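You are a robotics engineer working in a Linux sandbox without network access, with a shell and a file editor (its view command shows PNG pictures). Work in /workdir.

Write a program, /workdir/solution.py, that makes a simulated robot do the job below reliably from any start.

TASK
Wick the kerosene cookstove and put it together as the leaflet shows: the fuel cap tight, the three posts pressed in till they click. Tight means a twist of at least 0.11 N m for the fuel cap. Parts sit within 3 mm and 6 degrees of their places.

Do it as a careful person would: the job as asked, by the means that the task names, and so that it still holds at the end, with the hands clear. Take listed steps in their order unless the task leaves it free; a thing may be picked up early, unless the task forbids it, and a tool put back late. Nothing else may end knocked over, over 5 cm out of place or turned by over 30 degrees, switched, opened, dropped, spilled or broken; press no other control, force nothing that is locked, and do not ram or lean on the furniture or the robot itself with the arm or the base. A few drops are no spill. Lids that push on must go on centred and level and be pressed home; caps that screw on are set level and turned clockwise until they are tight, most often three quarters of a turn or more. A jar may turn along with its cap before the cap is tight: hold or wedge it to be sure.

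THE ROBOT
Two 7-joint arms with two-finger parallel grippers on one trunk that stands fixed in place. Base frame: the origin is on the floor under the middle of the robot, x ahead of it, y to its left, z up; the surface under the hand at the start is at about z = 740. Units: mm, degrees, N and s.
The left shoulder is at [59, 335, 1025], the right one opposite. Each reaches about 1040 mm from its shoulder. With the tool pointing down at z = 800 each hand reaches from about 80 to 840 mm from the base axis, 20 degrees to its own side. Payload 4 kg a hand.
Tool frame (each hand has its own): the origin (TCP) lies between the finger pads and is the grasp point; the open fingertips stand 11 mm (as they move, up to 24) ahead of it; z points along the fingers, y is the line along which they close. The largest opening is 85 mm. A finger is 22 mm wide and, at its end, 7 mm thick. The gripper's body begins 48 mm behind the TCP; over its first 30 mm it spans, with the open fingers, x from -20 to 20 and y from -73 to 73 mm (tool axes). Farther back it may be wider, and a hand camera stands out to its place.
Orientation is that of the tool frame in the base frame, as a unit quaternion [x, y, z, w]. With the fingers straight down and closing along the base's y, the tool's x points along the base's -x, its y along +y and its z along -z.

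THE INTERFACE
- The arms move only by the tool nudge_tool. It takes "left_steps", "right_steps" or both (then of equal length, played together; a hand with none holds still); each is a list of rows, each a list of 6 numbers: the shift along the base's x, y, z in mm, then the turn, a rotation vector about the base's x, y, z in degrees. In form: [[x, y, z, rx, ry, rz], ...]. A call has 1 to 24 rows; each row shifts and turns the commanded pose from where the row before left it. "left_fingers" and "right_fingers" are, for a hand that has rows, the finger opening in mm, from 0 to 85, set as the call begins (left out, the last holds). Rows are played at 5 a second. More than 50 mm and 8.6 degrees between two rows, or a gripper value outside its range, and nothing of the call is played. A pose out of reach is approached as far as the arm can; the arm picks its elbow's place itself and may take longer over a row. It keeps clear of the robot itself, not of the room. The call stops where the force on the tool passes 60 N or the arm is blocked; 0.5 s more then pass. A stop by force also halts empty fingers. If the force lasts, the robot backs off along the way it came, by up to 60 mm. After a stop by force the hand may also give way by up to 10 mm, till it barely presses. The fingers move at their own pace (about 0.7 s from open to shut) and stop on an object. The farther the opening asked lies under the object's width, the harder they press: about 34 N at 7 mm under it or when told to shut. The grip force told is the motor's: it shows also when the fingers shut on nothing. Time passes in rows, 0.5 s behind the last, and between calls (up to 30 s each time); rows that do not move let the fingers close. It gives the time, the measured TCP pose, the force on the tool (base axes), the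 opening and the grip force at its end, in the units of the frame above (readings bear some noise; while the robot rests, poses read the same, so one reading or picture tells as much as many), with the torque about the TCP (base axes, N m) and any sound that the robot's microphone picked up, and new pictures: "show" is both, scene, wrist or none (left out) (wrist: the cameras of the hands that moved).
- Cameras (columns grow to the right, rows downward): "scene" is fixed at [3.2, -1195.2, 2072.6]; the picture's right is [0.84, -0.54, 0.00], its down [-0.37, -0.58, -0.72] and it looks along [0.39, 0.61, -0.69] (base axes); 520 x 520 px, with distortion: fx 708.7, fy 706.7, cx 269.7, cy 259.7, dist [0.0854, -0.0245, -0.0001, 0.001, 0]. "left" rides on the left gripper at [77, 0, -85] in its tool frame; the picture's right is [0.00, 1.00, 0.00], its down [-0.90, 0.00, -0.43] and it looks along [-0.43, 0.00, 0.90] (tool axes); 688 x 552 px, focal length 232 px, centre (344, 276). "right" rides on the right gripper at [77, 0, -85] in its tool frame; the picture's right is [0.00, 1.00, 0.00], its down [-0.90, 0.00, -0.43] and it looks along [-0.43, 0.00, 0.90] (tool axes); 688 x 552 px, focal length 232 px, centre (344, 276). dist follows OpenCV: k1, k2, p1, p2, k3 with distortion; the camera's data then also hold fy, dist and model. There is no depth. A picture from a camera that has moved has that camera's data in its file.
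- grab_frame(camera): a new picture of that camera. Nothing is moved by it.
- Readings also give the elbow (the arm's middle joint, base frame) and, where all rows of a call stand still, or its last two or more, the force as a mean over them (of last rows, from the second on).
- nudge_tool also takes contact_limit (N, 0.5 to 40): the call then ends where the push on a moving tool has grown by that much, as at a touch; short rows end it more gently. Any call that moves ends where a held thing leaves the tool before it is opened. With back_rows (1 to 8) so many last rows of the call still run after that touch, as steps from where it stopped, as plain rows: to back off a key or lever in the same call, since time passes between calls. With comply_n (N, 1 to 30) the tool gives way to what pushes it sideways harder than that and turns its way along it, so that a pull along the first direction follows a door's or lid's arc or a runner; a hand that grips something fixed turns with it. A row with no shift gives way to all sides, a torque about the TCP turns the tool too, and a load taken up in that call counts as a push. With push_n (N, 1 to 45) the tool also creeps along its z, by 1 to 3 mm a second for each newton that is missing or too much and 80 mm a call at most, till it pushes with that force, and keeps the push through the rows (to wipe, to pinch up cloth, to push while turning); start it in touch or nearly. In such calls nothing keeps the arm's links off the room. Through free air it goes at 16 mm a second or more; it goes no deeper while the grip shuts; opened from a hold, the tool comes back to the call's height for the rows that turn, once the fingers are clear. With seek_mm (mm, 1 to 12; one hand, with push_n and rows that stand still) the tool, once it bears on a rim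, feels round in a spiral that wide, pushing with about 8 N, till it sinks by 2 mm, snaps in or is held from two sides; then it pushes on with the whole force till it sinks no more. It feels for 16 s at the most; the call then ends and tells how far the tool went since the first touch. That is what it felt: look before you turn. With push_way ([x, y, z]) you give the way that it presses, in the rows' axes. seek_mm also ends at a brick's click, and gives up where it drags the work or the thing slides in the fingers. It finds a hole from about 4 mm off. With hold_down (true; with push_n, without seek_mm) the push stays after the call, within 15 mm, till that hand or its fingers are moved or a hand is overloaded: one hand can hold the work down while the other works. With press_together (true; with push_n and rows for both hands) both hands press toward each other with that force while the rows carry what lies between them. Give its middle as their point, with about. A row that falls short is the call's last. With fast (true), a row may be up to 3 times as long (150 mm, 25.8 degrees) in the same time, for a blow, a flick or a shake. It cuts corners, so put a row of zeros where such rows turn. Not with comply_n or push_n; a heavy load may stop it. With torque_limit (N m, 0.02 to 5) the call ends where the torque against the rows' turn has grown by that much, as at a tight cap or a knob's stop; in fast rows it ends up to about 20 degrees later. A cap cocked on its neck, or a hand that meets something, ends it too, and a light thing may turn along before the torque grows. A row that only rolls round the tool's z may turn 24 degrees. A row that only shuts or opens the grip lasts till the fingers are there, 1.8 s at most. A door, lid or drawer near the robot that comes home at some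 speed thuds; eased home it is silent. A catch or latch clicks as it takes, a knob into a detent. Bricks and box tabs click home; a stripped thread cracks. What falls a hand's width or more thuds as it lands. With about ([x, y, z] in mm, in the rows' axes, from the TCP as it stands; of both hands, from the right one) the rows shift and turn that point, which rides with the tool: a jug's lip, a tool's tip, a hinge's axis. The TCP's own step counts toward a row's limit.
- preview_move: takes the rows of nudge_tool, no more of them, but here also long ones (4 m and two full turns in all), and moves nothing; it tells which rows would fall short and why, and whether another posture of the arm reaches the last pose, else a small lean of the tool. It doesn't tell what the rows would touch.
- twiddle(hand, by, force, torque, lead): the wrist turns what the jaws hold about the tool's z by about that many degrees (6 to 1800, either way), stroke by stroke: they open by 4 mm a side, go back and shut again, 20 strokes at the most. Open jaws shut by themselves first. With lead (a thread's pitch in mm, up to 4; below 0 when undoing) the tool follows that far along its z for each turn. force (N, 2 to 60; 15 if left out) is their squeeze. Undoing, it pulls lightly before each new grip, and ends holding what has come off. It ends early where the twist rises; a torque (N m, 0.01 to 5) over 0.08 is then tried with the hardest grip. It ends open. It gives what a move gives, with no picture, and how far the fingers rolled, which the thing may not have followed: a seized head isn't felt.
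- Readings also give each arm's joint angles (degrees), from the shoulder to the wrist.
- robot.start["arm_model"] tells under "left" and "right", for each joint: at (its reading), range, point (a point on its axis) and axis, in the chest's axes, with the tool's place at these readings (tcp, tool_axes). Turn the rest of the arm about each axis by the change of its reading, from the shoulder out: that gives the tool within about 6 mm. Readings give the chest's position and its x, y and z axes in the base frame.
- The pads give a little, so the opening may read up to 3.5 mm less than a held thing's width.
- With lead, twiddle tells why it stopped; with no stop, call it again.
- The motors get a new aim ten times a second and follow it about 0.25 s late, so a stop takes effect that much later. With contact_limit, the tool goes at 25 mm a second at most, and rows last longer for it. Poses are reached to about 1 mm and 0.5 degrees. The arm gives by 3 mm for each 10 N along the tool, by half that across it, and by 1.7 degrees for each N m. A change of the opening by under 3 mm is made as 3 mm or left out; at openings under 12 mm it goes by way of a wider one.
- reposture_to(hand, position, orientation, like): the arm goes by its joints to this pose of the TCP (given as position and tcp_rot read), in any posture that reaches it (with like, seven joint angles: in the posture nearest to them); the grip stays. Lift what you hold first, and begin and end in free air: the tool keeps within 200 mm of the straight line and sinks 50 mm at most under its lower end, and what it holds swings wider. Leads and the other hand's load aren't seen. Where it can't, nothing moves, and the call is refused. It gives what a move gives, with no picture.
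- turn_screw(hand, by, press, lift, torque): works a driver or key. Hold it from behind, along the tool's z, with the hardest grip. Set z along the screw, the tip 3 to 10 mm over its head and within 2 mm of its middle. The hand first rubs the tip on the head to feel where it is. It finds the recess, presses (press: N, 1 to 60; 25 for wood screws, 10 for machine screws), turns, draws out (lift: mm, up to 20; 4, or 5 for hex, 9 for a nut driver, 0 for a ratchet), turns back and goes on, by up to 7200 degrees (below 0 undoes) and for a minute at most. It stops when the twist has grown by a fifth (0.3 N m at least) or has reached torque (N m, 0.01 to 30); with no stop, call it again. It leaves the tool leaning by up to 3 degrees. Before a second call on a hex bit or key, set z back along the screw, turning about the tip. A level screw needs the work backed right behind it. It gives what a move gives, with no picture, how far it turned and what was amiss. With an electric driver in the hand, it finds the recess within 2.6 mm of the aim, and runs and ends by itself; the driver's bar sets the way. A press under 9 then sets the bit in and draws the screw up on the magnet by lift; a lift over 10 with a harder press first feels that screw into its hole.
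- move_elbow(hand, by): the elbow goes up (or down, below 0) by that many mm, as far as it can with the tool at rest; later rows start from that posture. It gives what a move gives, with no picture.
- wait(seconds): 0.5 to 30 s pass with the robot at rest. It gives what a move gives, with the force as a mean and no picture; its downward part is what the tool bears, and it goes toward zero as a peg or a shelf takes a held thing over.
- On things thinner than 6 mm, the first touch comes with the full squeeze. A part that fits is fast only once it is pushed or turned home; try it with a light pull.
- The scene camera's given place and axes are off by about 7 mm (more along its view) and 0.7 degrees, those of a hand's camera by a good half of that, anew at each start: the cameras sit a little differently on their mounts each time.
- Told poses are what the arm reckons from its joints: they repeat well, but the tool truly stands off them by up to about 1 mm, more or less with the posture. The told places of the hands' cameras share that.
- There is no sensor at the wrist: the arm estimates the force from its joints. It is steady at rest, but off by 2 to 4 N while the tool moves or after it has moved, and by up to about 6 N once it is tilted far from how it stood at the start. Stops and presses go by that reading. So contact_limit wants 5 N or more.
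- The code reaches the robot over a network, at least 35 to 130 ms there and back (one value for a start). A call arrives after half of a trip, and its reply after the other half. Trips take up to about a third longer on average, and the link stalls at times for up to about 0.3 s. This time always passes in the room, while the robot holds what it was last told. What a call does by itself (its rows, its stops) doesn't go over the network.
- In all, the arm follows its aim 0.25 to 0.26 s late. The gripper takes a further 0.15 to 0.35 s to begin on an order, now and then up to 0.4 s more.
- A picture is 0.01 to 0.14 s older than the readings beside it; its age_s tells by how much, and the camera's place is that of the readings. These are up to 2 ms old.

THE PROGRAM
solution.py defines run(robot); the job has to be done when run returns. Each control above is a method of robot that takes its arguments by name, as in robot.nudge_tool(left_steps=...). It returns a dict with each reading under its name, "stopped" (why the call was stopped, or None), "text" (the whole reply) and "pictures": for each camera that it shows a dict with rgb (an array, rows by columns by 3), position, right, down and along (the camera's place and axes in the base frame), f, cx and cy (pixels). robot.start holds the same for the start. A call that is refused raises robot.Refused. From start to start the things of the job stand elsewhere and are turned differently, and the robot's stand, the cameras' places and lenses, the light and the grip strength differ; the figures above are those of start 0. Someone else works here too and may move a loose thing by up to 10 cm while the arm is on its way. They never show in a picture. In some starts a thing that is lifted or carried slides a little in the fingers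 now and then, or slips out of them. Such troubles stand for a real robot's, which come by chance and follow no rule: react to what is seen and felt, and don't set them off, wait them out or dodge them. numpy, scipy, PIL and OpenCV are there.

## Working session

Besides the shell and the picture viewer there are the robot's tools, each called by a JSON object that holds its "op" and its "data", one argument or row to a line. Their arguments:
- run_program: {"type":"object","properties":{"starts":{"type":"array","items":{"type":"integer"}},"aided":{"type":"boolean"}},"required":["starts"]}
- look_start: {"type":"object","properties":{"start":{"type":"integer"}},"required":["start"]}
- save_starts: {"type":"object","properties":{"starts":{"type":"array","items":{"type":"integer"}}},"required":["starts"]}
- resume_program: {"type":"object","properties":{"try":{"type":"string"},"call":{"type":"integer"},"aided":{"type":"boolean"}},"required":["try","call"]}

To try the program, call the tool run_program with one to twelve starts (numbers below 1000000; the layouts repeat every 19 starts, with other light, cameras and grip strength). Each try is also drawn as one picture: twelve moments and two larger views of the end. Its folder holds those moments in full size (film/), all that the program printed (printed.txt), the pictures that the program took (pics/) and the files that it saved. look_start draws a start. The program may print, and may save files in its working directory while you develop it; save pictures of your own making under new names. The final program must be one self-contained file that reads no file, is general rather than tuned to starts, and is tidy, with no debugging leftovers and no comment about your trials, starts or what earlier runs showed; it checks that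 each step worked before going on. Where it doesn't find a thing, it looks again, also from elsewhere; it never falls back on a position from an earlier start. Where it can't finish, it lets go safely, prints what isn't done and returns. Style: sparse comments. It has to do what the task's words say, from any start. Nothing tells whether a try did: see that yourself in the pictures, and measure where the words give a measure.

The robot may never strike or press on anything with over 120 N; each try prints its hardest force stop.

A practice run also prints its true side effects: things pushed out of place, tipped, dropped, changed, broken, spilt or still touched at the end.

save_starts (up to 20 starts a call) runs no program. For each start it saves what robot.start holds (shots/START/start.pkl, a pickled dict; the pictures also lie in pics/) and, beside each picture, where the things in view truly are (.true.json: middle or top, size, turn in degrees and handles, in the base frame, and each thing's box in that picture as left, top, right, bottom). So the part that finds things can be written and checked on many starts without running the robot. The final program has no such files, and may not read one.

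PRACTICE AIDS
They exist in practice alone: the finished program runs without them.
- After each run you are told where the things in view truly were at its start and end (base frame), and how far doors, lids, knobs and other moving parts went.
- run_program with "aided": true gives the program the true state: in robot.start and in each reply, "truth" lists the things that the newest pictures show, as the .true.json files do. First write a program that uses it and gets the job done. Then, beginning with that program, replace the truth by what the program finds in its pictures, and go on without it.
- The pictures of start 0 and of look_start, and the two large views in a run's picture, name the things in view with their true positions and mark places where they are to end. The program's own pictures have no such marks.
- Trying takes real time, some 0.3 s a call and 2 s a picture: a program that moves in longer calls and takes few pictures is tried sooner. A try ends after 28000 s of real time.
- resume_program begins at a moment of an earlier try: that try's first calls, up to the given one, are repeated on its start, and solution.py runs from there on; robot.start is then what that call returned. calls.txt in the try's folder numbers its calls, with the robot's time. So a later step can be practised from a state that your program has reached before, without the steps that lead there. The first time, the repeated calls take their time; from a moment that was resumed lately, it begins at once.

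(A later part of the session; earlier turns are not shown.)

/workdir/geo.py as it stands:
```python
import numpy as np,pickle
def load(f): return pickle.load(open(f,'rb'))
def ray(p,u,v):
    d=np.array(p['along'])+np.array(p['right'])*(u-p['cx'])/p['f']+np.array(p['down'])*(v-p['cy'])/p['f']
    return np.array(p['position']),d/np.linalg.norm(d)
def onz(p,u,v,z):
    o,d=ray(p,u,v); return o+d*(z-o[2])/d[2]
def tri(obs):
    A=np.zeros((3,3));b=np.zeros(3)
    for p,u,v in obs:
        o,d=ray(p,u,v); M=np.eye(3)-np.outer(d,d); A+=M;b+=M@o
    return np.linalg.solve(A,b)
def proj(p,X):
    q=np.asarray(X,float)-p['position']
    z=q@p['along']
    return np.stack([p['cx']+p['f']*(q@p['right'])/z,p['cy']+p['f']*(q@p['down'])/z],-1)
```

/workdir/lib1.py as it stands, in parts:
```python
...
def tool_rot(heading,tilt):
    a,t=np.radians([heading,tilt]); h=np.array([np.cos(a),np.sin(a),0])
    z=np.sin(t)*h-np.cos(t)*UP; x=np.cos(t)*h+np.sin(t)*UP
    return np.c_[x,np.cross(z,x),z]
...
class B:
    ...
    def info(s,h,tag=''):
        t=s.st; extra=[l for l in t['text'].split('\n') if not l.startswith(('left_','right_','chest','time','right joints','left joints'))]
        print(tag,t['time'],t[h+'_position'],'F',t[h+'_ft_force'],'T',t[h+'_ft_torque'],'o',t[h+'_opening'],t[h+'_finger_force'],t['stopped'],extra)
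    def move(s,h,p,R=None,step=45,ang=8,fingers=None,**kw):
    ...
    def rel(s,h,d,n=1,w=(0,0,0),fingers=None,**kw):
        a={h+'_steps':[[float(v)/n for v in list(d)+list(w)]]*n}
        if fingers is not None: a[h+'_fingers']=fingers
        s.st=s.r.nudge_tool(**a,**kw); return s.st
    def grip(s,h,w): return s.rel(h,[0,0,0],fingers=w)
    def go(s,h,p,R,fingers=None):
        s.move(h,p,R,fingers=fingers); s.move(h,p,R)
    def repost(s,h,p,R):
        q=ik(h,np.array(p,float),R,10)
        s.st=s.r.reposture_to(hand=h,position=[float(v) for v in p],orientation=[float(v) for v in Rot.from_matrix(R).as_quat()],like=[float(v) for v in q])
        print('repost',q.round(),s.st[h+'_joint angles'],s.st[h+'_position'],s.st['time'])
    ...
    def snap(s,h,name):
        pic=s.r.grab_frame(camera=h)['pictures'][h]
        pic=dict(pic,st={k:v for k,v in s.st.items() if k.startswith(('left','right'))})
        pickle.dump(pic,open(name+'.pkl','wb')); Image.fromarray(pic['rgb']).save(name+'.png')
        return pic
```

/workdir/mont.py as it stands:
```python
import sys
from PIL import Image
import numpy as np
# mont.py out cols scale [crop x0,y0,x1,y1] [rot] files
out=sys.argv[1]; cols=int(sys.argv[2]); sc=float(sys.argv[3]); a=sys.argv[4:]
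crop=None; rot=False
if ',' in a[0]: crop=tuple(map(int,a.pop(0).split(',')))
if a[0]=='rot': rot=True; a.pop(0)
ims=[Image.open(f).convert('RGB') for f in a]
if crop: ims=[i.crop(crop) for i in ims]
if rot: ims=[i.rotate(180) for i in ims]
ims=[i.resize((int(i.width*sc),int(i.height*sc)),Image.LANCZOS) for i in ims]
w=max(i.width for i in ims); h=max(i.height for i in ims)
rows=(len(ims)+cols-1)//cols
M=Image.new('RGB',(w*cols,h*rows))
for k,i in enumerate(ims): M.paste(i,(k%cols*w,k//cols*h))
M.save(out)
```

View /workdir/v/a.png

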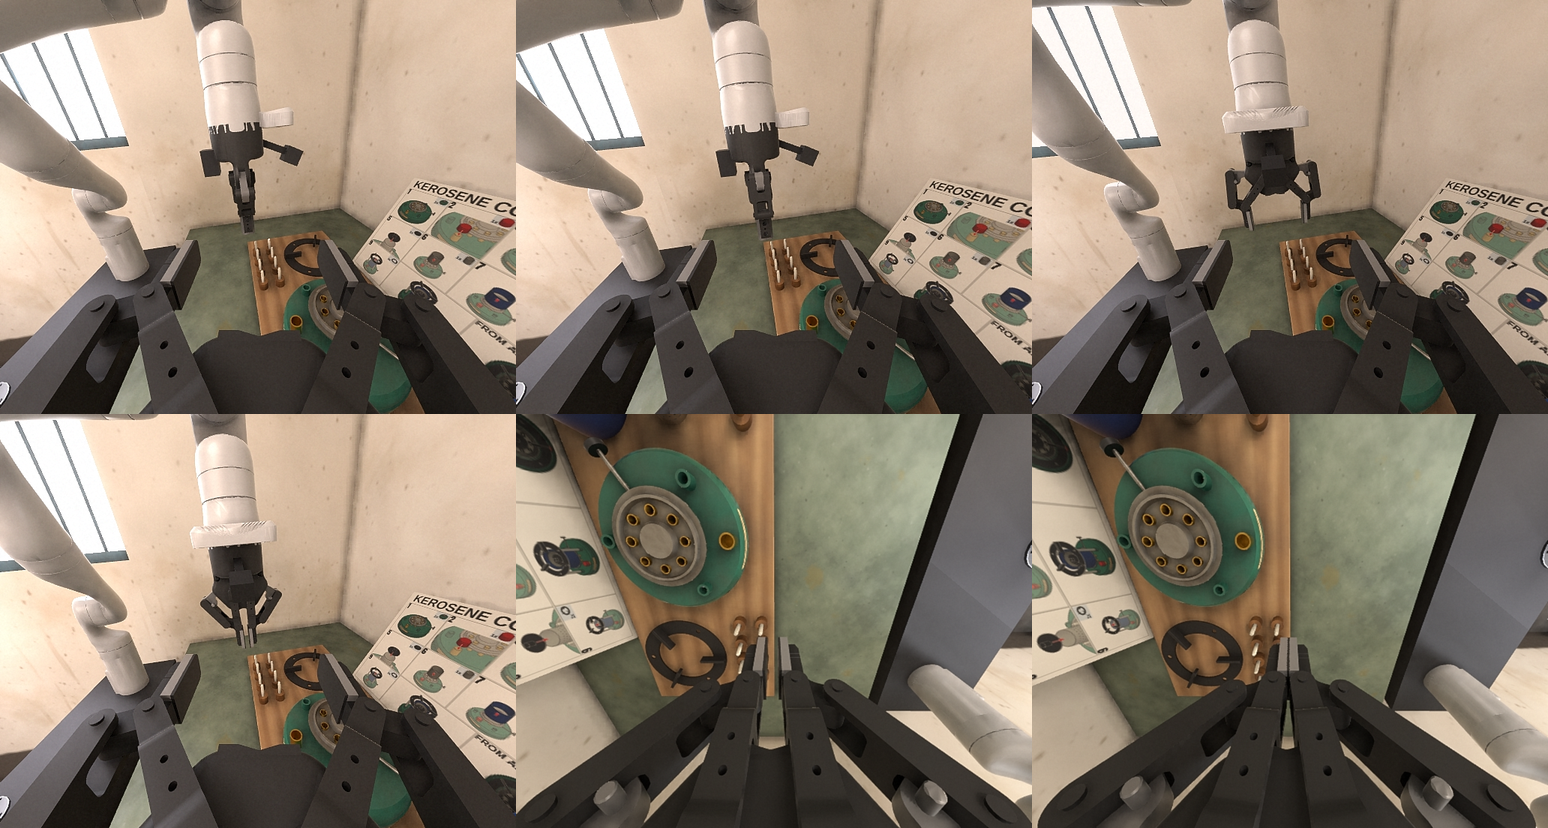

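View /workdir/v/b.png

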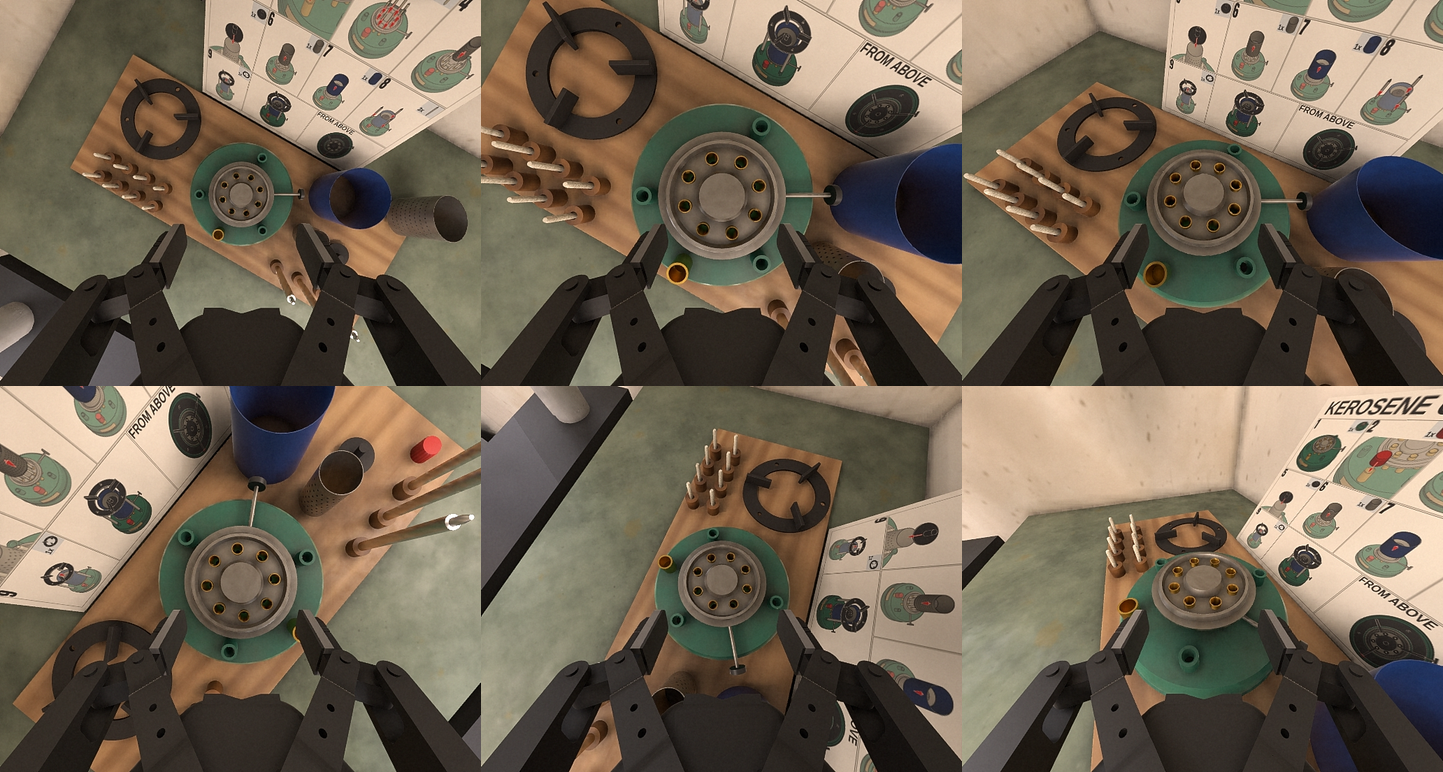

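```bash
cd /workdir; cat > fit1.py <<'E'
from geo import *
from scipy.optimize import least_squares
from scipy.spatial.transform import Rotation as Rot
from scipy.ndimage import map_coordinates
import cv2,sys
def cam(p,c):
    A=np.c_[p['right'],p['down'],p['along']]
    B=A@Rot.from_rotvec(np.radians(c[3:])).as_matrix()
    return dict(p,position=p['position']+A@c[:3],right=B[:,0],down=B[:,1],along=B[:,2])
def circ(c,r,n=32):
    a=np.arange(n)*2*np.pi/n; return np.array(c)+r*np.c_[np.cos(a),np.sin(a),0*a]
def rings(x):
    c=x[6:8]; y=x[8]
    L=[([c[0]+x[9]*np.cos(y+i*np.pi/4),c[1]+x[9]*np.sin(y+i*np.pi/4),x[10]],x[11]) for i in range(8)]
    L.append(([c[0]-x[12]*np.cos(y),c[1]-x[12]*np.sin(y),x[13]],x[14]))
    return L
if __name__=='__main__':
  for h in 'rl':
    P=[load(f'runs/005_start9/{h}{k}.pkl') for k in range(10)]
    if h=='r': P+=[load(f'runs/004_start9/t{k}.pkl') for k in range(4)]
    for p in P:
        f=p['rgb'].astype(np.float32); p['Y']=cv2.GaussianBlur((f[...,0]+f[...,1])/2-f[...,2],(0,0),.6)
    x=np.array([0,0,0,0,0,0,625,-10,0,36,845,6,90,835,10.])
    for it,L in enumerate([9,7,5,4,3,2.5,2,2,2]):
        obs=[]
        for p in P:
            q=cam(p,x[:6]); O=[]
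            for c,r in rings(x):
                u=proj(q,circ(c,r)); 
                if (u[:,1]>320).any() and (abs(u[:,0]-344)>65).any() or (u[:,1]>400).any(): O.append(None); continue
                g=np.arange(-L,L+.01,.25); D=np.stack(np.meshgrid(g,g),-1).reshape(-1,2)
                S=u[None]+D[:,None]; v=map_coordinates(p['Y'],[S[...,1],S[...,0]],order=1).mean(1)
                O.append(u.mean(0)+D[v.argmax()])
            obs.append(O)
        def res(x):
            r=[]
            for p,O in zip(P,obs):
                q=cam(p,x[:6])
                for (c,rr),o in zip(rings(x),O):
                    if o is not None: r+=list(proj(q,circ(c,rr)).mean(0)-o)
            return np.r_[r,x[:3]/30,x[3:6]/3,x[11]-6,x[14]-10.2]
        s=least_squares(res,x,loss='soft_l1',f_scale=.5); x=s.x
    print(h,x.round(2),np.median(abs(s.fun)))
    pickle.dump(x,open(f'c9{h}.pkl','wb'))
    for p,O in zip(P,obs):
        q=cam(p,x[:6]); print(np.mean([proj(q,circ(c,rr)).mean(0)-o for (c,rr),o in zip(rings(x),O) if o is not None],0).round(2),end=' ')
    print()
E
python3 fit1.py
```

```text
r [ 5.2000e-01 -2.9700e+00 -6.3100e+00 -2.4000e-01 -2.7000e-01  3.5000e-01
  6.2480e+02 -9.2500e+00 -0.0000e+00  3.6300e+01  8.4782e+02  6.0200e+00
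  9.0740e+01  8.3728e+02  1.0190e+01] 0.248396469638692
[-0.27  0.52] [-0.36 -0.26] [-0.03  0.  ] [0.13 0.34] [0.03 0.23] [-0.08 -0.14] [0.18 0.06] [0.48 0.34] [ 0.16 -0.82] [ 0.07 -0.34] [-0.16 -0.14] [-0.63 -0.04] [0.11 0.33] [ 0.28 -0.24] 
l [ 8.4000e-01  3.7900e+00  1.8100e+00  2.9000e-01  5.0000e-02  1.2000e-01
  6.2484e+02 -1.0310e+01  0.0000e+00  3.6010e+01  8.4705e+02  6.0100e+00
  9.0880e+01  8.3499e+02  1.0200e+01] 0.23231311353710282
[-0.15  0.16] [ 0.21 -0.52] [-0.76 -0.67] [0.28 0.12] [ 0.02 -0.1 ] [0.01 0.31] [-0.05  0.23] [0.16 0.32] [ 0.02 -0.49] [-0.03  0.18] 
```

```bash
cd /workdir; cat > prof.py <<'E'
from fit1 import *
from PIL import Image
import matplotlib
E
python3 -c "import matplotlib" ; cat > prof.py <<'E'
from fit1 import *
from PIL import Image,ImageDraw
def section(p,C,u,rr,zz,S=6,step=10):
    # picture resampled on the vertical plane through C along u
    r=np.arange(rr[0],rr[1],1/S); z=np.arange(zz[1],zz[0],-1/S)
    R,Z=np.meshgrid(r,z); X=np.stack([C[0]+R*u[0],C[1]+R*u[1],Z],-1)
    U=proj(p,X).astype(np.float32); im=cv2.remap(p['rgb'],U[...,0],U[...,1],cv2.INTER_CUBIC)
    im=Image.fromarray((255*(im/255.)**.7).astype(np.uint8)); d=ImageDraw.Draw(im)
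    for a in range(int(np.ceil(rr[0]/step))*step,rr[1],step):
        for b in range(int(np.ceil(zz[0]/step))*step,zz[1],step):
            X,Y=(a-rr[0])*S,(zz[1]-b)*S; d.line([X-2,Y,X+2,Y],fill=(0,255,255)); d.line([X,Y-2,X,Y+2],fill=(0,255,255))
            if a==int(np.ceil(rr[0]/step))*step: d.text((X+3,Y),str(b))
        d.text(((a-rr[0])*S,0),str(a))
    return im
def plan(p,C,z,R,S=6,step=10):
    r=np.arange(-R,R,1/S); A,B=np.meshgrid(r,r); X=np.stack([C[0]-B,C[1]-A,A*0+z],-1)
    U=proj(p,X).astype(np.float32); im=cv2.remap(p['rgb'],U[...,0],U[...,1],cv2.INTER_CUBIC)
    im=Image.fromarray((255*(im/255.)**.7).astype(np.uint8)); d=ImageDraw.Draw(im)
    for a in range(-(R//step)*step,R,step):
        d.line([(a+R)*S,R*S-3,(a+R)*S,R*S+3],fill=(0,255,255)); d.line([R*S-3,(a+R)*S,R*S+3,(a+R)*S],fill=(0,255,255))
    return im
def cat(ims,f,cols=1):
    rows=[ims[i:i+cols] for i in range(0,len(ims),cols)]
    M=Image.new('RGB',(max(sum(i.width for i in r) for r in rows),sum(max(i.height for i in r) for r in rows))); y=0
    for r in rows:
        x=0
        for i in r: M.paste(i,(x,y)); x+=i.width
        y+=max(i.height for i in r)
    M.save(f)
if __name__=='__main__':
    cr=load('c9r.pkl')[:6]; cl=load('c9l.pkl')[:6]
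    g=lambda n,c:cam(load(f'runs/004_start9/{n}.pkl'),c)
    a=section(g('t4',cr),(624.8,-9.3),(0,-1),(-125,125),(745,865),5)
    b=plan(cam(load('runs/005_start9/r2.pkl'),cr),(624.8,-9.3),847,65,5)
    c=section(g('p0',cr),(515,-229.3),(0,-1),(-20,20),(745,895),4)
    d=section(g('w0',cl),(497,203),(0,-1),(-20,20),(745,820),7)
    cat([a,c,b,d],'v/a.png',2)
E
python3 prof.py
```

```text
Traceback (most recent call last):
  File "<string>", line 1, in <module>
    import matplotlib
ModuleNotFoundError: No module named 'matplotlib'
```

View /workdir/v/a.png

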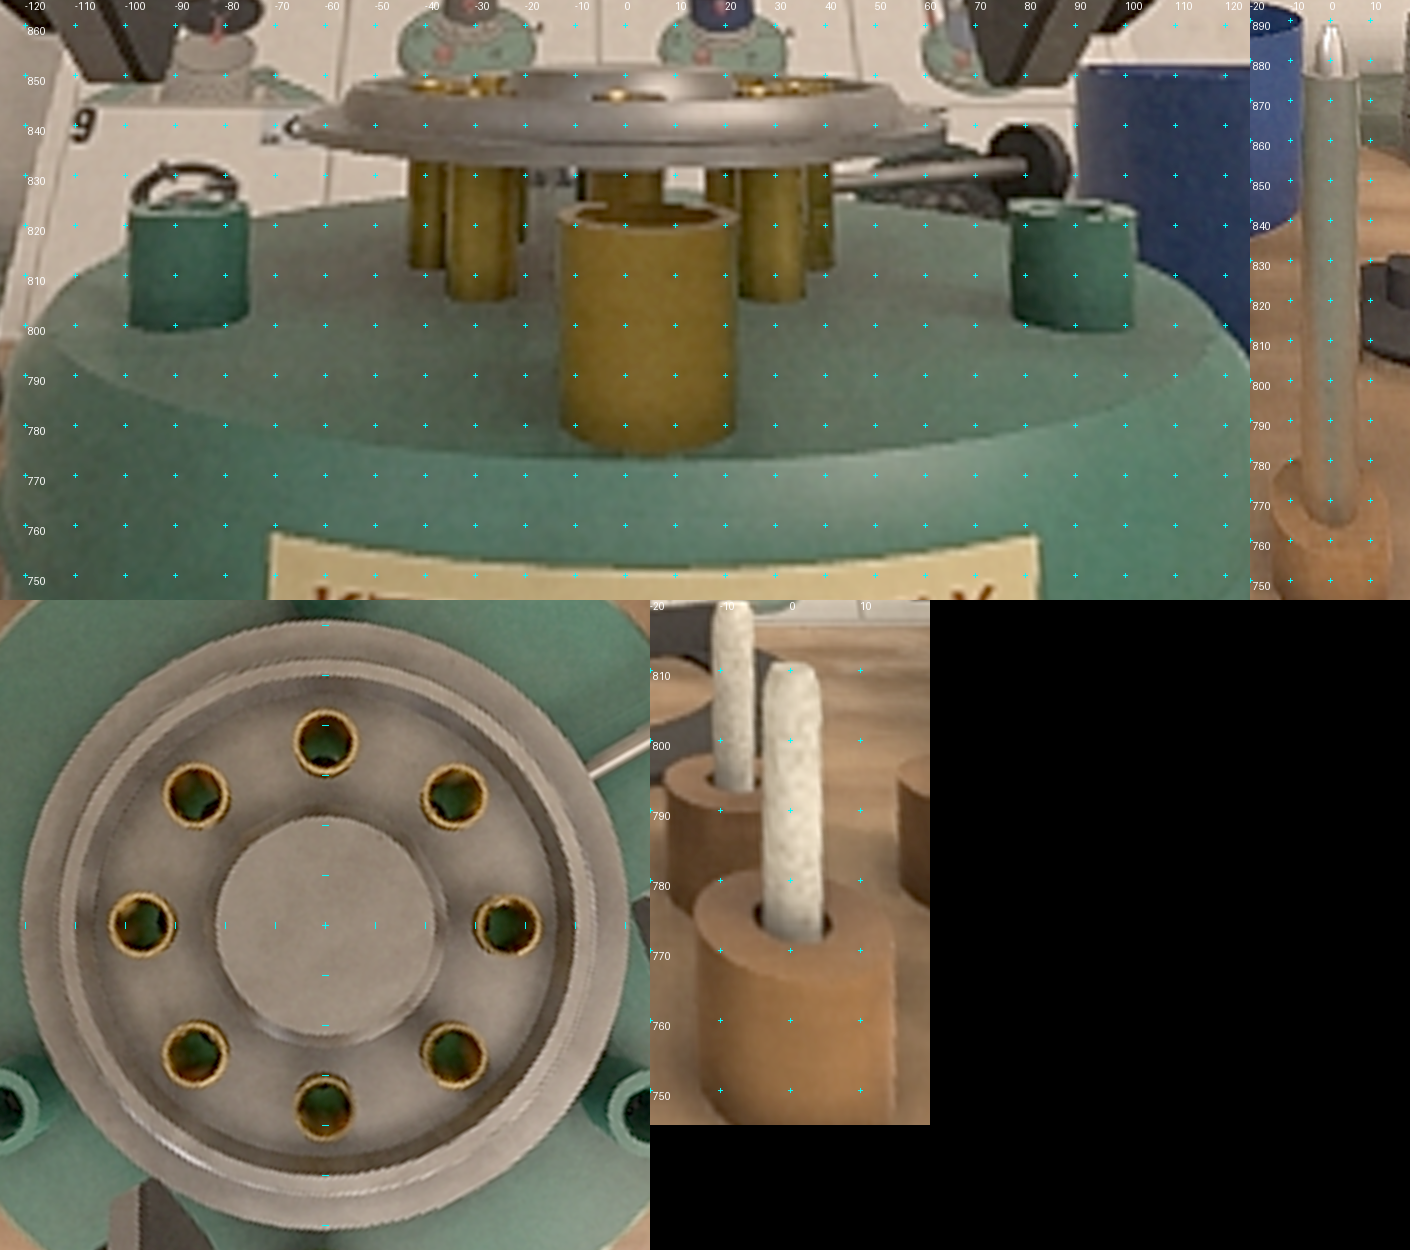

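```bash
cd /workdir; cat >> lib1.py <<'E'
def ext(w): return 10.6+np.sqrt(57.15**2-(w/2-4.9)**2)-43.04
def things(st,name): return [t for t in st['truth'] if t['name']==name]
E
cat > m.py <<'E'
def run(robot):
    b=B(robot)
    print(type(robot.start['truth']), str(robot.start['truth'])[:300])
    b.repost('left',[560,330,1050],tool_rot(0,15))
    b.repost('right',[560,-300,1050],tool_rot(0,15))
    T=np.array([625,-10,0.]); h='right'
    R=tool_rot(30,0)
    b.move(h,[600,-60,950],R,fingers=0)
    b.go(h,T+[0,0,885],R); b.info(h,'hover')
    b.rel(h,[0,0,0],2); b.info(h,'zero')
    b.rel(h,[0,0,-20],10,contact_limit=5); b.info(h,'boss')
    b.rel(h,[0,0,0],2); b.info(h,'zero')
    b.rel(h,[0,0,2],1); b.info(h,'up2')
    b.rel(h,[0,0,2],1); b.info(h,'up2')
    b.rel(h,[0,0,60],2)
    b.move(h,[560,-357,950],tool_rot(90,0))
    b.go(h,[590,-357,790],tool_rot(90,0))
    b.rel(h,[0,0,-20],10,contact_limit=5); b.info(h,'board')
    b.rel(h,[0,0,2],1); b.info(h,'up2')
    b.rel(h,[0,0,2],1); b.info(h,'up2')
    b.rel(h,[0,0,40],2)
    R=tool_rot(-90,0)
    b.move(h,[531,-357,950],tool_rot(0,0),fingers=45)
    b.move(h,[531,-357,950],R)
    b.go(h,[531,-357,779],R); b.snap(h,'c0')
    b.grip(h,0); b.info(h,'cap'); b.snap(h,'c1')
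    b.move(h,[531,-357,950],R); b.info(h,'lift')
    b.move(h,[534,-200,950],tool_rot(30,0))
    R=tool_rot(150,0)
    b.move(h,[534,-10,950],R)
    b.go(h,[534,-10,872],R); b.info(h,'over'); b.snap(h,'c2'); print(b.st['text'])
    b.rel(h,[0,0,-24],12,contact_limit=5); b.info(h,'on neck')
    for k in range(10):
        b.rel(h,[0,0,0],3,w=(0,0,-30),push_n=6,torque_limit=0.2); b.info(h,'turn')
        if b.st['stopped']: break
    print(b.st['text']); b.snap(h,'c3')
    b.grip(h,38); b.info(h,'open')
    b.rel(h,[0,0,100],3)
    b.move(h,[560,-300,1050],tool_rot(0,15))
    h='left'
    for w,k in(([497,155],0),([497,203],1)):
        R=tool_rot(-45,20); z=R[:,2]
        p=np.array([*w,803.])-z*(ext(8)-8)
        b.move(h,p+[0,0,110],R,fingers=25); b.go(h,p+[0,0,30],R); b.snap(h,f'w{k}0')
        b.go(h,p,R); b.snap(h,f'w{k}1')
        b.grip(h,0); b.info(h,'wick'); g=np.array(b.st[h+'_position'])-[*w,752]
        b.rel(h,[0,0,130],5); b.info(h,'lift'); b.snap(h,f'w{k}2')
        a=-k*np.pi/4; t=T+[36*np.cos(a),36*np.sin(a),847]
        b.move(h,t+g+[0,0,30],R); b.go(h,t+g+[0,0,5],R); b.snap(h,f'w{k}3'); b.info(h,'over')
        b.rel(h,[0,0,-44],11,contact_limit=6); b.info(h,'in'); print('foot',np.array(b.st[h+'_position'])-g)
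        b.rel(h,[0,0,1],1)
        b.grip(h,16); b.info(h,'open'); b.snap(h,f'w{k}4')
        b.rel(h,[0,0,60],2); b.snap(h,f'w{k}5')
E
cat lib1.py m.py > solution.py
```

```text
(no output)
```

{"op": "run_program", "data": {
  "starts": [9],
  "aided": true
}}

```text
start 9: the program ran to its end; ended at 118 s after 78 calls; force stops 0; side effects: none; picture: runs/006_start9/film.png
truly, at the start (base frame, mm): cotton wick middle [545.0, 155.0, 781.0], turned -90.0 degrees; cotton wick middle [545.0, 203.0, 781.0], turned -90.0 degrees; cotton wick middle [545.0, 251.0, 781.0], turned -90.0 degrees; cotton wick middle [545.0, 299.0, 781.0], turned -90.0 degrees; cotton wick middle [497.0, 155.0, 781.0], turned -90.0 degrees; cotton wick middle [497.0, 203.0, 781.0], turned -90.0 degrees; cotton wick middle [497.0, 251.0, 781.0], turned -90.0 degrees; cotton wick middle [497.0, 299.0, 781.0], turned -90.0 degrees; narrow flame sleeve middle [615.0, -190.0, 787.0], turned -90.0 degrees; flame spreader middle [610.0, -280.0, 764.0], turned -90.0 degrees; wide flame sleeve middle [779.0, -381.0, 791.0], turned 106.0 degrees; burner casing middle [728.0, -205.0, 799.0], turned -90.0 degrees; pot ring middle [685.0, 250.0, 764.0], turned -90.0 degrees; fuel cap middle [531.0, -357.0, 761.0], turned -55.0 degrees; stove post middle [515.0, -170.0, 820.0], turned -90.0 degrees; stove post middle [515.0, -230.0, 820.0], turned -90.0 degrees
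truly, at the end (base frame, mm): cotton wick middle [545.0, 155.0, 781.0], turned -90.0 degrees; cotton wick middle [545.0, 203.0, 781.0], turned -90.0 degrees; cotton wick middle [545.0, 251.0, 781.0], turned -90.0 degrees; cotton wick middle [545.0, 299.0, 781.0], turned -90.0 degrees; cotton wick middle [661.0, -11.0, 841.0], turned -95.0 degrees; cotton wick middle [650.0, -36.0, 841.0], turned -88.0 degrees; cotton wick middle [497.0, 251.0, 781.0], turned -90.0 degrees; cotton wick middle [497.0, 299.0, 781.0], turned -90.0 degrees; narrow flame sleeve middle [615.0, -190.0, 787.0], turned -90.0 degrees; flame spreader middle [610.0, -280.0, 764.0], turned -90.0 degrees; wide flame sleeve middle [779.0, -381.0, 791.0], turned 106.0 degrees; burner casing middle [728.0, -205.0, 799.0], turned -90.0 degrees; pot ring middle [685.0, 250.0, 764.0], turned -90.0 degrees; fuel cap middle [535.0, -11.0, 840.0], turned 146.0 degrees; stove post middle [515.0, -170.0, 820.0], turned -90.0 degrees; stove post middle [515.0, -230.0, 820.0], turned -90.0 degrees
131, -0.002]
left_ft_force: [-0.4, 0.0, 0.8]
left_ft_torque: [-0.01, 0.04, 0.01]
left_opening: 85.1
left_finger_force: 0.1
left_joint angles: [-18.7, 17.9, -25.5, 88.3, 10.4, 60.7, -8.7]
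left_elbow: [178.2, 376.0, 1426.0]
right_position: [533.9, -8.4, 854.2]
right_tcp_rot: [0.591, 0.807, 0.002, 0.003]
right_ft_force: [0.6, 1.3, 0.9]
right_ft_torque: [0.08, -0.04, 0.04]
right_opening: 29.7
right_finger_force: 34.8
right_joint angles: [12.5, 53.6, -45.4, 73.6, 38.7, 67.9, 47.3]
right_elbow: [390.0, -264.1, 1278.1]
right joints allow a turn about the tool's z of: [280.0, -140.0]
chest position: [-0.0, -0.0, 1024.9]
chest axes: [[1.0, 0.0, 0.0], [0.0, 1.0, -0.0001], [0.0, 0.0001, 1.0]]
stopped in row 3 (right hand): the torque grew by the amount asked; the commanded pose is now the measured one
open 70.4 [530.8, -9.7, 853.7] F [-7.4, 0.0, 0.2] T [0.07, -0.04, 0.07] o 38.0 0.0 None []
wick 82.1 [493.1, 158.8, 818.9] F [0.6, -0.3, -0.3] T [0.01, 0.17, 0.02] o 8.1 34.6 None []
lift 83.6 [491.8, 159.2, 949.2] F [-1.6, 0.0, -1.4] T [-0.1, -0.22, 0.04] o 8.1 34.9 None []
over 87.4 [657.0, -5.8, 917.9] F [-0.8, 0.9, 1.5] T [-0.1, 0.1, 0.06] o 8.1 35.0 None []
in 91.0 [657.3, -6.4, 878.8] F [-0.4, 0.2, 2.4] T [0.14, 0.22, 0.11] o 8.1 35.2 stopped in row 11 (left hand): the force on the tool changed by as much as was asked; the commanded pose now lies on the row's line, as far along as the tool got ["stopped in row 11 (left hand): the force on the tool changed by as much as was asked; the commanded pose now lies on the row's line, as far along as the tool got"]
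foot [661.2 -10.2 811.9]
open 92.9 [657.3, -6.7, 879.8] F [1.3, -0.5, -0.2] T [0.06, 0.26, -0.04] o 16.3 0.0 None []
wick 102.8 [493.7, 207.4, 818.8] F [-0.6, -0.2, 0.3] T [0.05, 0.05, 0.03] o 8.1 35.0 None []
lift 105.2 [493.3, 206.7, 948.0] F [0.0, -0.4, -0.7] T [0.07, 0.0, 0.07] o 8.1 34.6 None []
over 110.5 [647.4, -31.1, 919.3] F [-1.7, -0.3, 0.0] T [-0.07, -0.2, 0.13] o 8.1 34.1 None []
in 113.8 [647.1, -31.3, 878.5] F [-0.4, -1.5, 2.1] T [0.14, 0.19, 0.17] o 8.1 35.2 stopped in row 11 (left hand): the force on the tool changed by as much as was asked; the commanded pose now lies on the row's line, as far along as the tool got ["stopped in row 11 (left hand): the force on the tool changed by as much as was asked; the commanded pose now lies on the row's line, as far along as the tool got"]
foot [650.4 -35.7 811.7]
open 115.8 [647.9, -31.0, 879.6] F [-0.7, 1.7, 0.8] T [-0.27, 0.02, 0.13] o 16.3 0.2 None []
```

```bash
cd /workdir; d=$(ls -d runs/* | tail -1); grep -v '^left_\|^right_\|^chest' $d/printed.txt | cut -c1-260
```

```text
<class 'list'> [{'name': 'cotton wick', 'centre': [545.0, 155.0, 781.0], 'size': [8.0, 8.0, 58.0], 'yaw': -90.0, 'tilt': 0, 'foot_top_z': [752.0, 810.0]}, {'name': 'cotton wick', 'centre': [545.0, 203.0, 781.0], 'size': [8.0, 8.0, 58.0], 'yaw': -90.0, 'tilt': 
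repost [-20.  17. -27.  89.  11.  61.  -9.] [-18.7, 17.9, -25.6, 88.3, 10.5, 60.7, -8.8] [559.8, 329.9, 1050.1] 9.8
repost [-16.  18. -27.  89.  12.  61. -14.] [-15.5, 18.4, -26.9, 87.8, 12.3, 61.3, -13.7] [560.3, -299.8, 1049.8] 18.4
hover 23.5 [625.2, -9.5, 884.9] F [1.0, -0.8, -0.9] T [0.12, 0.15, -0.02] o 0.0 28.1 None []
zero 24.5 [625.4, -9.6, 885.1] F [0.9, -0.9, -0.8] T [0.14, 0.15, -0.02] o 0.0 28.4 None []
boss 26.8 [625.1, -9.6, 875.0] F [0.1, 0.3, -1.7] T [-0.02, 0.14, 0.11] o 0.0 28.0 stopped in row 8 (right hand): the force on the tool changed by as much as was asked; the commanded pose now lies on the row's line, as far along as the tool got ["stopped in ro
zero 27.7 [625.1, -9.3, 875.0] F [0.2, 0.3, -2.1] T [-0.02, 0.13, 0.12] o 0.0 28.3 None []
up2 28.5 [625.0, -9.3, 877.3] F [0.4, -0.3, -1.4] T [0.09, 0.12, -0.08] o 0.0 27.9 None []
up2 29.3 [625.4, -9.2, 879.2] F [0.3, -0.5, -0.7] T [0.03, 0.13, -0.14] o 0.0 27.7 None []
board 38.6 [590.1, -356.5, 775.8] F [0.8, -0.9, 0.7] T [0.13, 0.09, 0.17] o 0.0 28.0 stopped in row 10 (right hand): the force on the tool changed by as much as was asked; the commanded pose now lies on the row's line, as far along as the tool got ["stopped in
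up2 40.1 [590.1, -356.4, 777.1] F [0.2, 1.4, -0.3] T [-0.17, 0.09, 0.11] o 0.0 28.2 None []
up2 40.9 [590.2, -356.7, 779.5] F [0.3, 1.3, -0.8] T [-0.19, 0.07, -0.06] o 0.0 27.8 None []
cap 51.6 [530.9, -357.5, 779.9] F [-0.3, -0.9, -0.7] T [0.08, 0.03, -0.05] o 29.7 34.5 None []
lift 53.5 [530.4, -357.2, 950.3] F [0.8, -0.5, -2.0] T [0.1, 0.12, -0.05] o 29.7 34.9 None []
over 63.0 [533.7, -10.0, 872.3] F [0.7, -1.0, 0.2] T [0.21, 0.11, -0.03] o 29.7 34.8 None []
time: 63.0
right joints allow a turn about the tool's z of: [320.0, -100.0]
on neck 66.3 [534.4, -10.2, 854.9] F [1.5, 0.0, 0.4] T [-0.06, 0.29, 0.1] o 29.7 35.3 stopped in row 12 (right hand): the force on the tool changed by as much as was asked; the commanded pose now lies on the row's line, as far along as the tool got ["stopped i
turn 67.7 [534.5, -10.0, 854.6] F [-0.8, -0.2, 4.1] T [-0.14, 0.02, 0.09] o 29.7 35.0 None []
turn 68.9 [533.9, -8.4, 854.2] F [0.6, 1.3, 0.9] T [0.08, -0.04, 0.04] o 29.7 34.8 stopped in row 3 (right hand): the torque grew by the amount asked; the commanded pose is now the measured one ['stopped in row 3 (right hand): the torque grew by the amount ask
time: 68.9
right joints allow a turn about the tool's z of: [280.0, -140.0]
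stopped in row 3 (right hand): the torque grew by the amount asked; the commanded pose is now the measured one
open 70.4 [530.8, -9.7, 853.7] F [-7.4, 0.0, 0.2] T [0.07, -0.04, 0.07] o 38.0 0.0 None []
wick 82.1 [493.1, 158.8, 818.9] F [0.6, -0.3, -0.3] T [0.01, 0.17, 0.02] o 8.1 34.6 None []
lift 83.6 [491.8, 159.2, 949.2] F [-1.6, 0.0, -1.4] T [-0.1, -0.22, 0.04] o 8.1 34.9 None []
over 87.4 [657.0, -5.8, 917.9] F [-0.8, 0.9, 1.5] T [-0.1, 0.1, 0.06] o 8.1 35.0 None []
in 91.0 [657.3, -6.4, 878.8] F [-0.4, 0.2, 2.4] T [0.14, 0.22, 0.11] o 8.1 35.2 stopped in row 11 (left hand): the force on the tool changed by as much as was asked; the commanded pose now lies on the row's line, as far along as the tool got ["stopped in row 1
foot [661.2 -10.2 811.9]
open 92.9 [657.3, -6.7, 879.8] F [1.3, -0.5, -0.2] T [0.06, 0.26, -0.04] o 16.3 0.0 None []
wick 102.8 [493.7, 207.4, 818.8] F [-0.6, -0.2, 0.3] T [0.05, 0.05, 0.03] o 8.1 35.0 None []
lift 105.2 [493.3, 206.7, 948.0] F [0.0, -0.4, -0.7] T [0.07, 0.0, 0.07] o 8.1 34.6 None []
over 110.5 [647.4, -31.1, 919.3] F [-1.7, -0.3, 0.0] T [-0.07, -0.2, 0.13] o 8.1 34.1 None []
in 113.8 [647.1, -31.3, 878.5] F [-0.4, -1.5, 2.1] T [0.14, 0.19, 0.17] o 8.1 35.2 stopped in row 11 (left hand): the force on the tool changed by as much as was asked; the commanded pose now lies on the row's line, as far along as the tool got ["stopped in ro
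foot [650.4 -35.7 811.7]
open 115.8 [647.9, -31.0, 879.6] F [-0.7, 1.7, 0.8] T [-0.27, 0.02, 0.13] o 16.3 0.2 None []
```

```bash
cd /workdir; cat > p2.py <<'E'
from prof import *
cr=load('c9r.pkl')[:6]
g=lambda n:cam(load(f'runs/005_start9/{n}.pkl'),cr)
p=g('g3'); print(p['st']['left_position'],p['st']['left_tcp_rot'],p['position'])
def sec(n,u,off=0):
    p=g(n); c=np.array(p['st']['left_position']); q=dict(p,position=p['position']-[0,0,c[2]])
    return section(q,c[:2]+[0,off],u,(-80,110),(-35,170),3,10)
cat([sec('g3',(1,0),-11),sec('g0',(1,0)),sec('g2',(1,0),-11),Image.open('runs/006_start9/c3.png').crop((244,200,444,420)).resize((560,616),Image.LANCZOS)],'v/a.png',2)
E
python3 p2.py
```

```text
[469.7, 59.5, 1019.6] [0.708, -0.707, -0.001, -0.002] [ 464.17533514 -211.9248979  1158.25193837]
```

View /workdir/v/a.png

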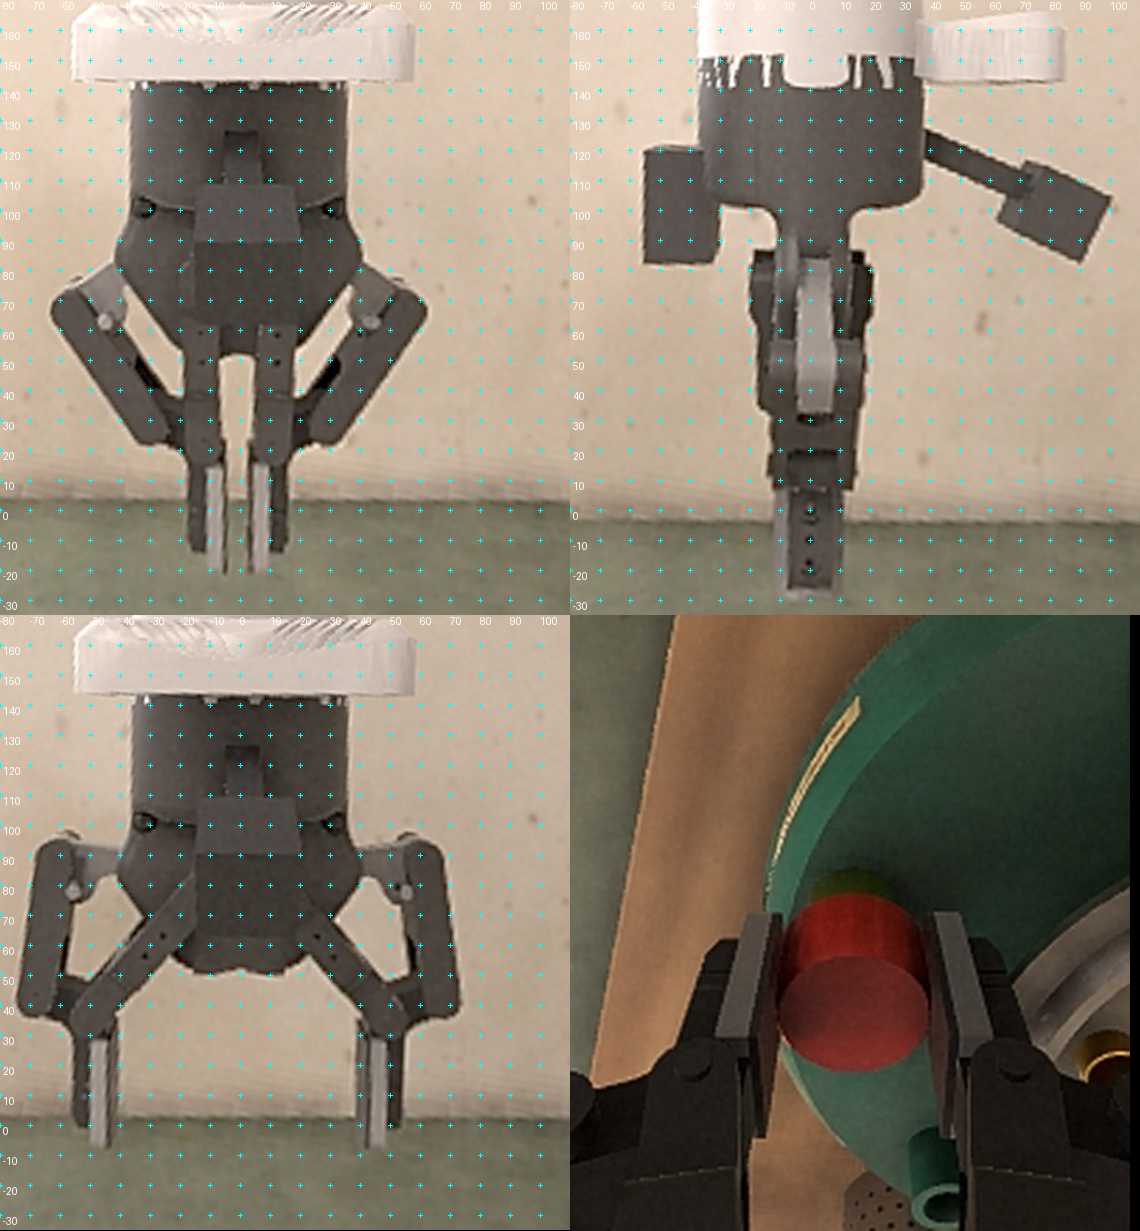

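```bash
cd /workdir; python3 mont.py v/a.png 4 2.4 274,240,414,400 runs/006_start9/{c0,c1,c2,c3,w01,w02,w13,w14}.png
```

```text
(no output)
```

View /workdir/v/a.png

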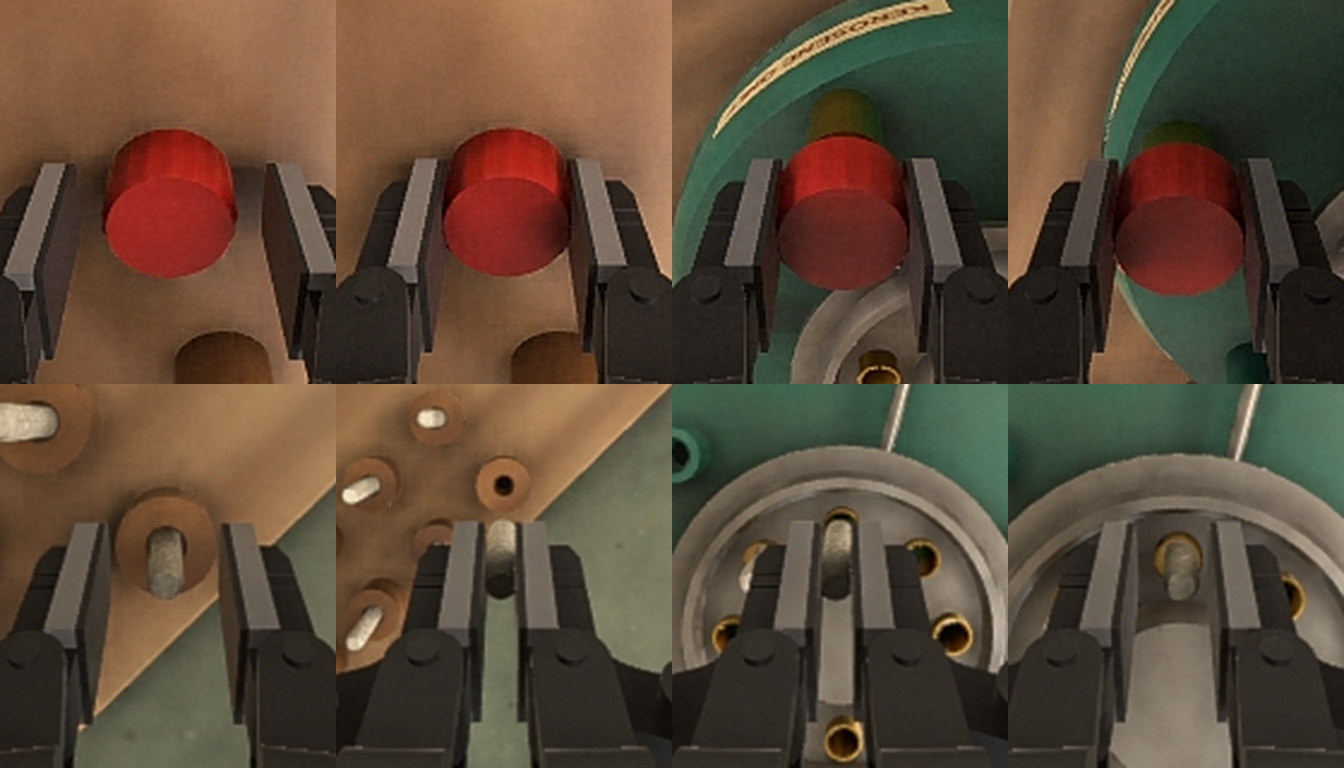

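```bash
cd /workdir; python3 - <<'E'
s=open('lib1.py').read()
s=s.replace("t['stopped'],extra)","[e[:230] for e in extra])").replace("10.6+np","9.9+np")
s+='''
def tipat(p,R,w,d=0): return np.array(p,float)-R[:,2]*(ext(w)-d)
'''
open('lib1.py','w').write(s)
E
cat > m.py <<'E'
def run(robot):
    b=B(robot)
    b.repost('left',[560,330,1050],tool_rot(0,15))
    b.repost('right',[560,-300,1050],tool_rot(0,15))
    T=np.array([625,-10,0.]); h='right'
    R=tool_rot(-60,0)
    b.move(h,[531,-357,950],R,fingers=45)
    b.go(h,[531,-357,784],R)
    b.grip(h,0); b.info(h,'cap'); b.snap(h,'c1')
    b.move(h,[531,-357,950],R); b.snap(h,'c1b')
    R=tool_rot(45,0)
    b.move(h,[534,-10,950],R)
    b.go(h,[534,-10,874],R); b.info(h,'over'); b.snap(h,'c2')
    b.rel(h,[0,0,-16],12,contact_limit=5); b.info(h,'on neck'); b.snap(h,'c3')
    for k in range(3):
        b.st=robot.twiddle(hand=h,by=720,force=25,torque=0.25,lead=2.5); b.info(h,'tw'); print(b.st[h+'_joint angles'],[t for t in b.st['truth'] if 'cap' in t['name']])
        b.snap(h,f'c4{k}')
    b.rel(h,[0,0,100],3)
    def carry(name,foot,grip,w,wo,R,to,R2,depth,high=980):
        p=tipat(grip,R,w); b.move(h,[p[0],p[1],high],R,fingers=wo); b.go(h,p,R)
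        b.grip(h,0); b.info(h,name); g=R.T@(np.array(b.st[h+'_position'])-foot); b.snap(h,name+'0')
        b.move(h,[p[0],p[1],high],R); b.st=robot.wait(seconds=.5); b.info(h,'lift'); b.snap(h,name+'1')
        p=np.array(to)+R2@g; b.move(h,[p[0],p[1],high],R2); b.go(h,p+[0,0,depth],R2); b.snap(h,name+'2')
        b.rel(h,[0,0,-depth-6],(depth+6)//2,contact_limit=6); b.info(h,'down'); print('  foot',(np.array(b.st[h+'_position'])-R2@g).round(1))
        return p
    R=tool_rot(30,20)
    p=carry('n',[615,-190,752],[615+7,-190+4,797],56,75,R,[625,-10,841],R,20)
    b.grip(h,70); b.rel(h,[0,0,50],2); b.snap(h,'n3')
    p=carry('s',[610,-280,752],[610+2,-280+1,766],14,30,R,[625,-10,908],R,16,high=1000)
    b.grip(h,26); b.rel(h,[0,0,50],2); b.snap(h,'s3')
    R=tool_rot(0,20)
    p=carry('b',[728,-205,752],[728+3,-205-57.5,828],1,20,R,[625,-10,841],R,20,high=1050)
    b.grip(h,8); b.info(h,'open'); b.rel(h,[0,0,60],2); b.snap(h,'b3')
    for k,(y,a,hd) in enumerate(((-170,0,60),(-230,120,30),(-290,240,30))):
        R=tool_rot(hd,20); z=R[:,2]; to=T+[85*np.cos(np.radians(a)),85*np.sin(np.radians(a)),812]
        p=carry(f'p{k}',[515,y,752],np.array([515,y,868])+z*8,13,30,R,to,R,24,high=1050)
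        for j in range(8):
            b.rel(h,[0,0,-2],1); b.info(h,'  press')
            if 'click' in b.st['text'] or b.st[h+'_ft_force'][2]>42: break
        b.snap(h,f'p{k}3'); b.grip(h,24); b.rel(h,[0,0,60],2)
    b.move(h,[560,-300,1050],tool_rot(0,15))
    h='left'; R=tool_rot(0,10)
    p=carry('r',[685,250,752],[685-70,250,758],8,30,R,[625,-10,938],R,24,high=1020)
    b.grip(h,24); b.rel(h,[0,0,60],2); b.snap(h,'r3')
E
cat lib1.py m.py > solution.py
```

```text
(no output)
```

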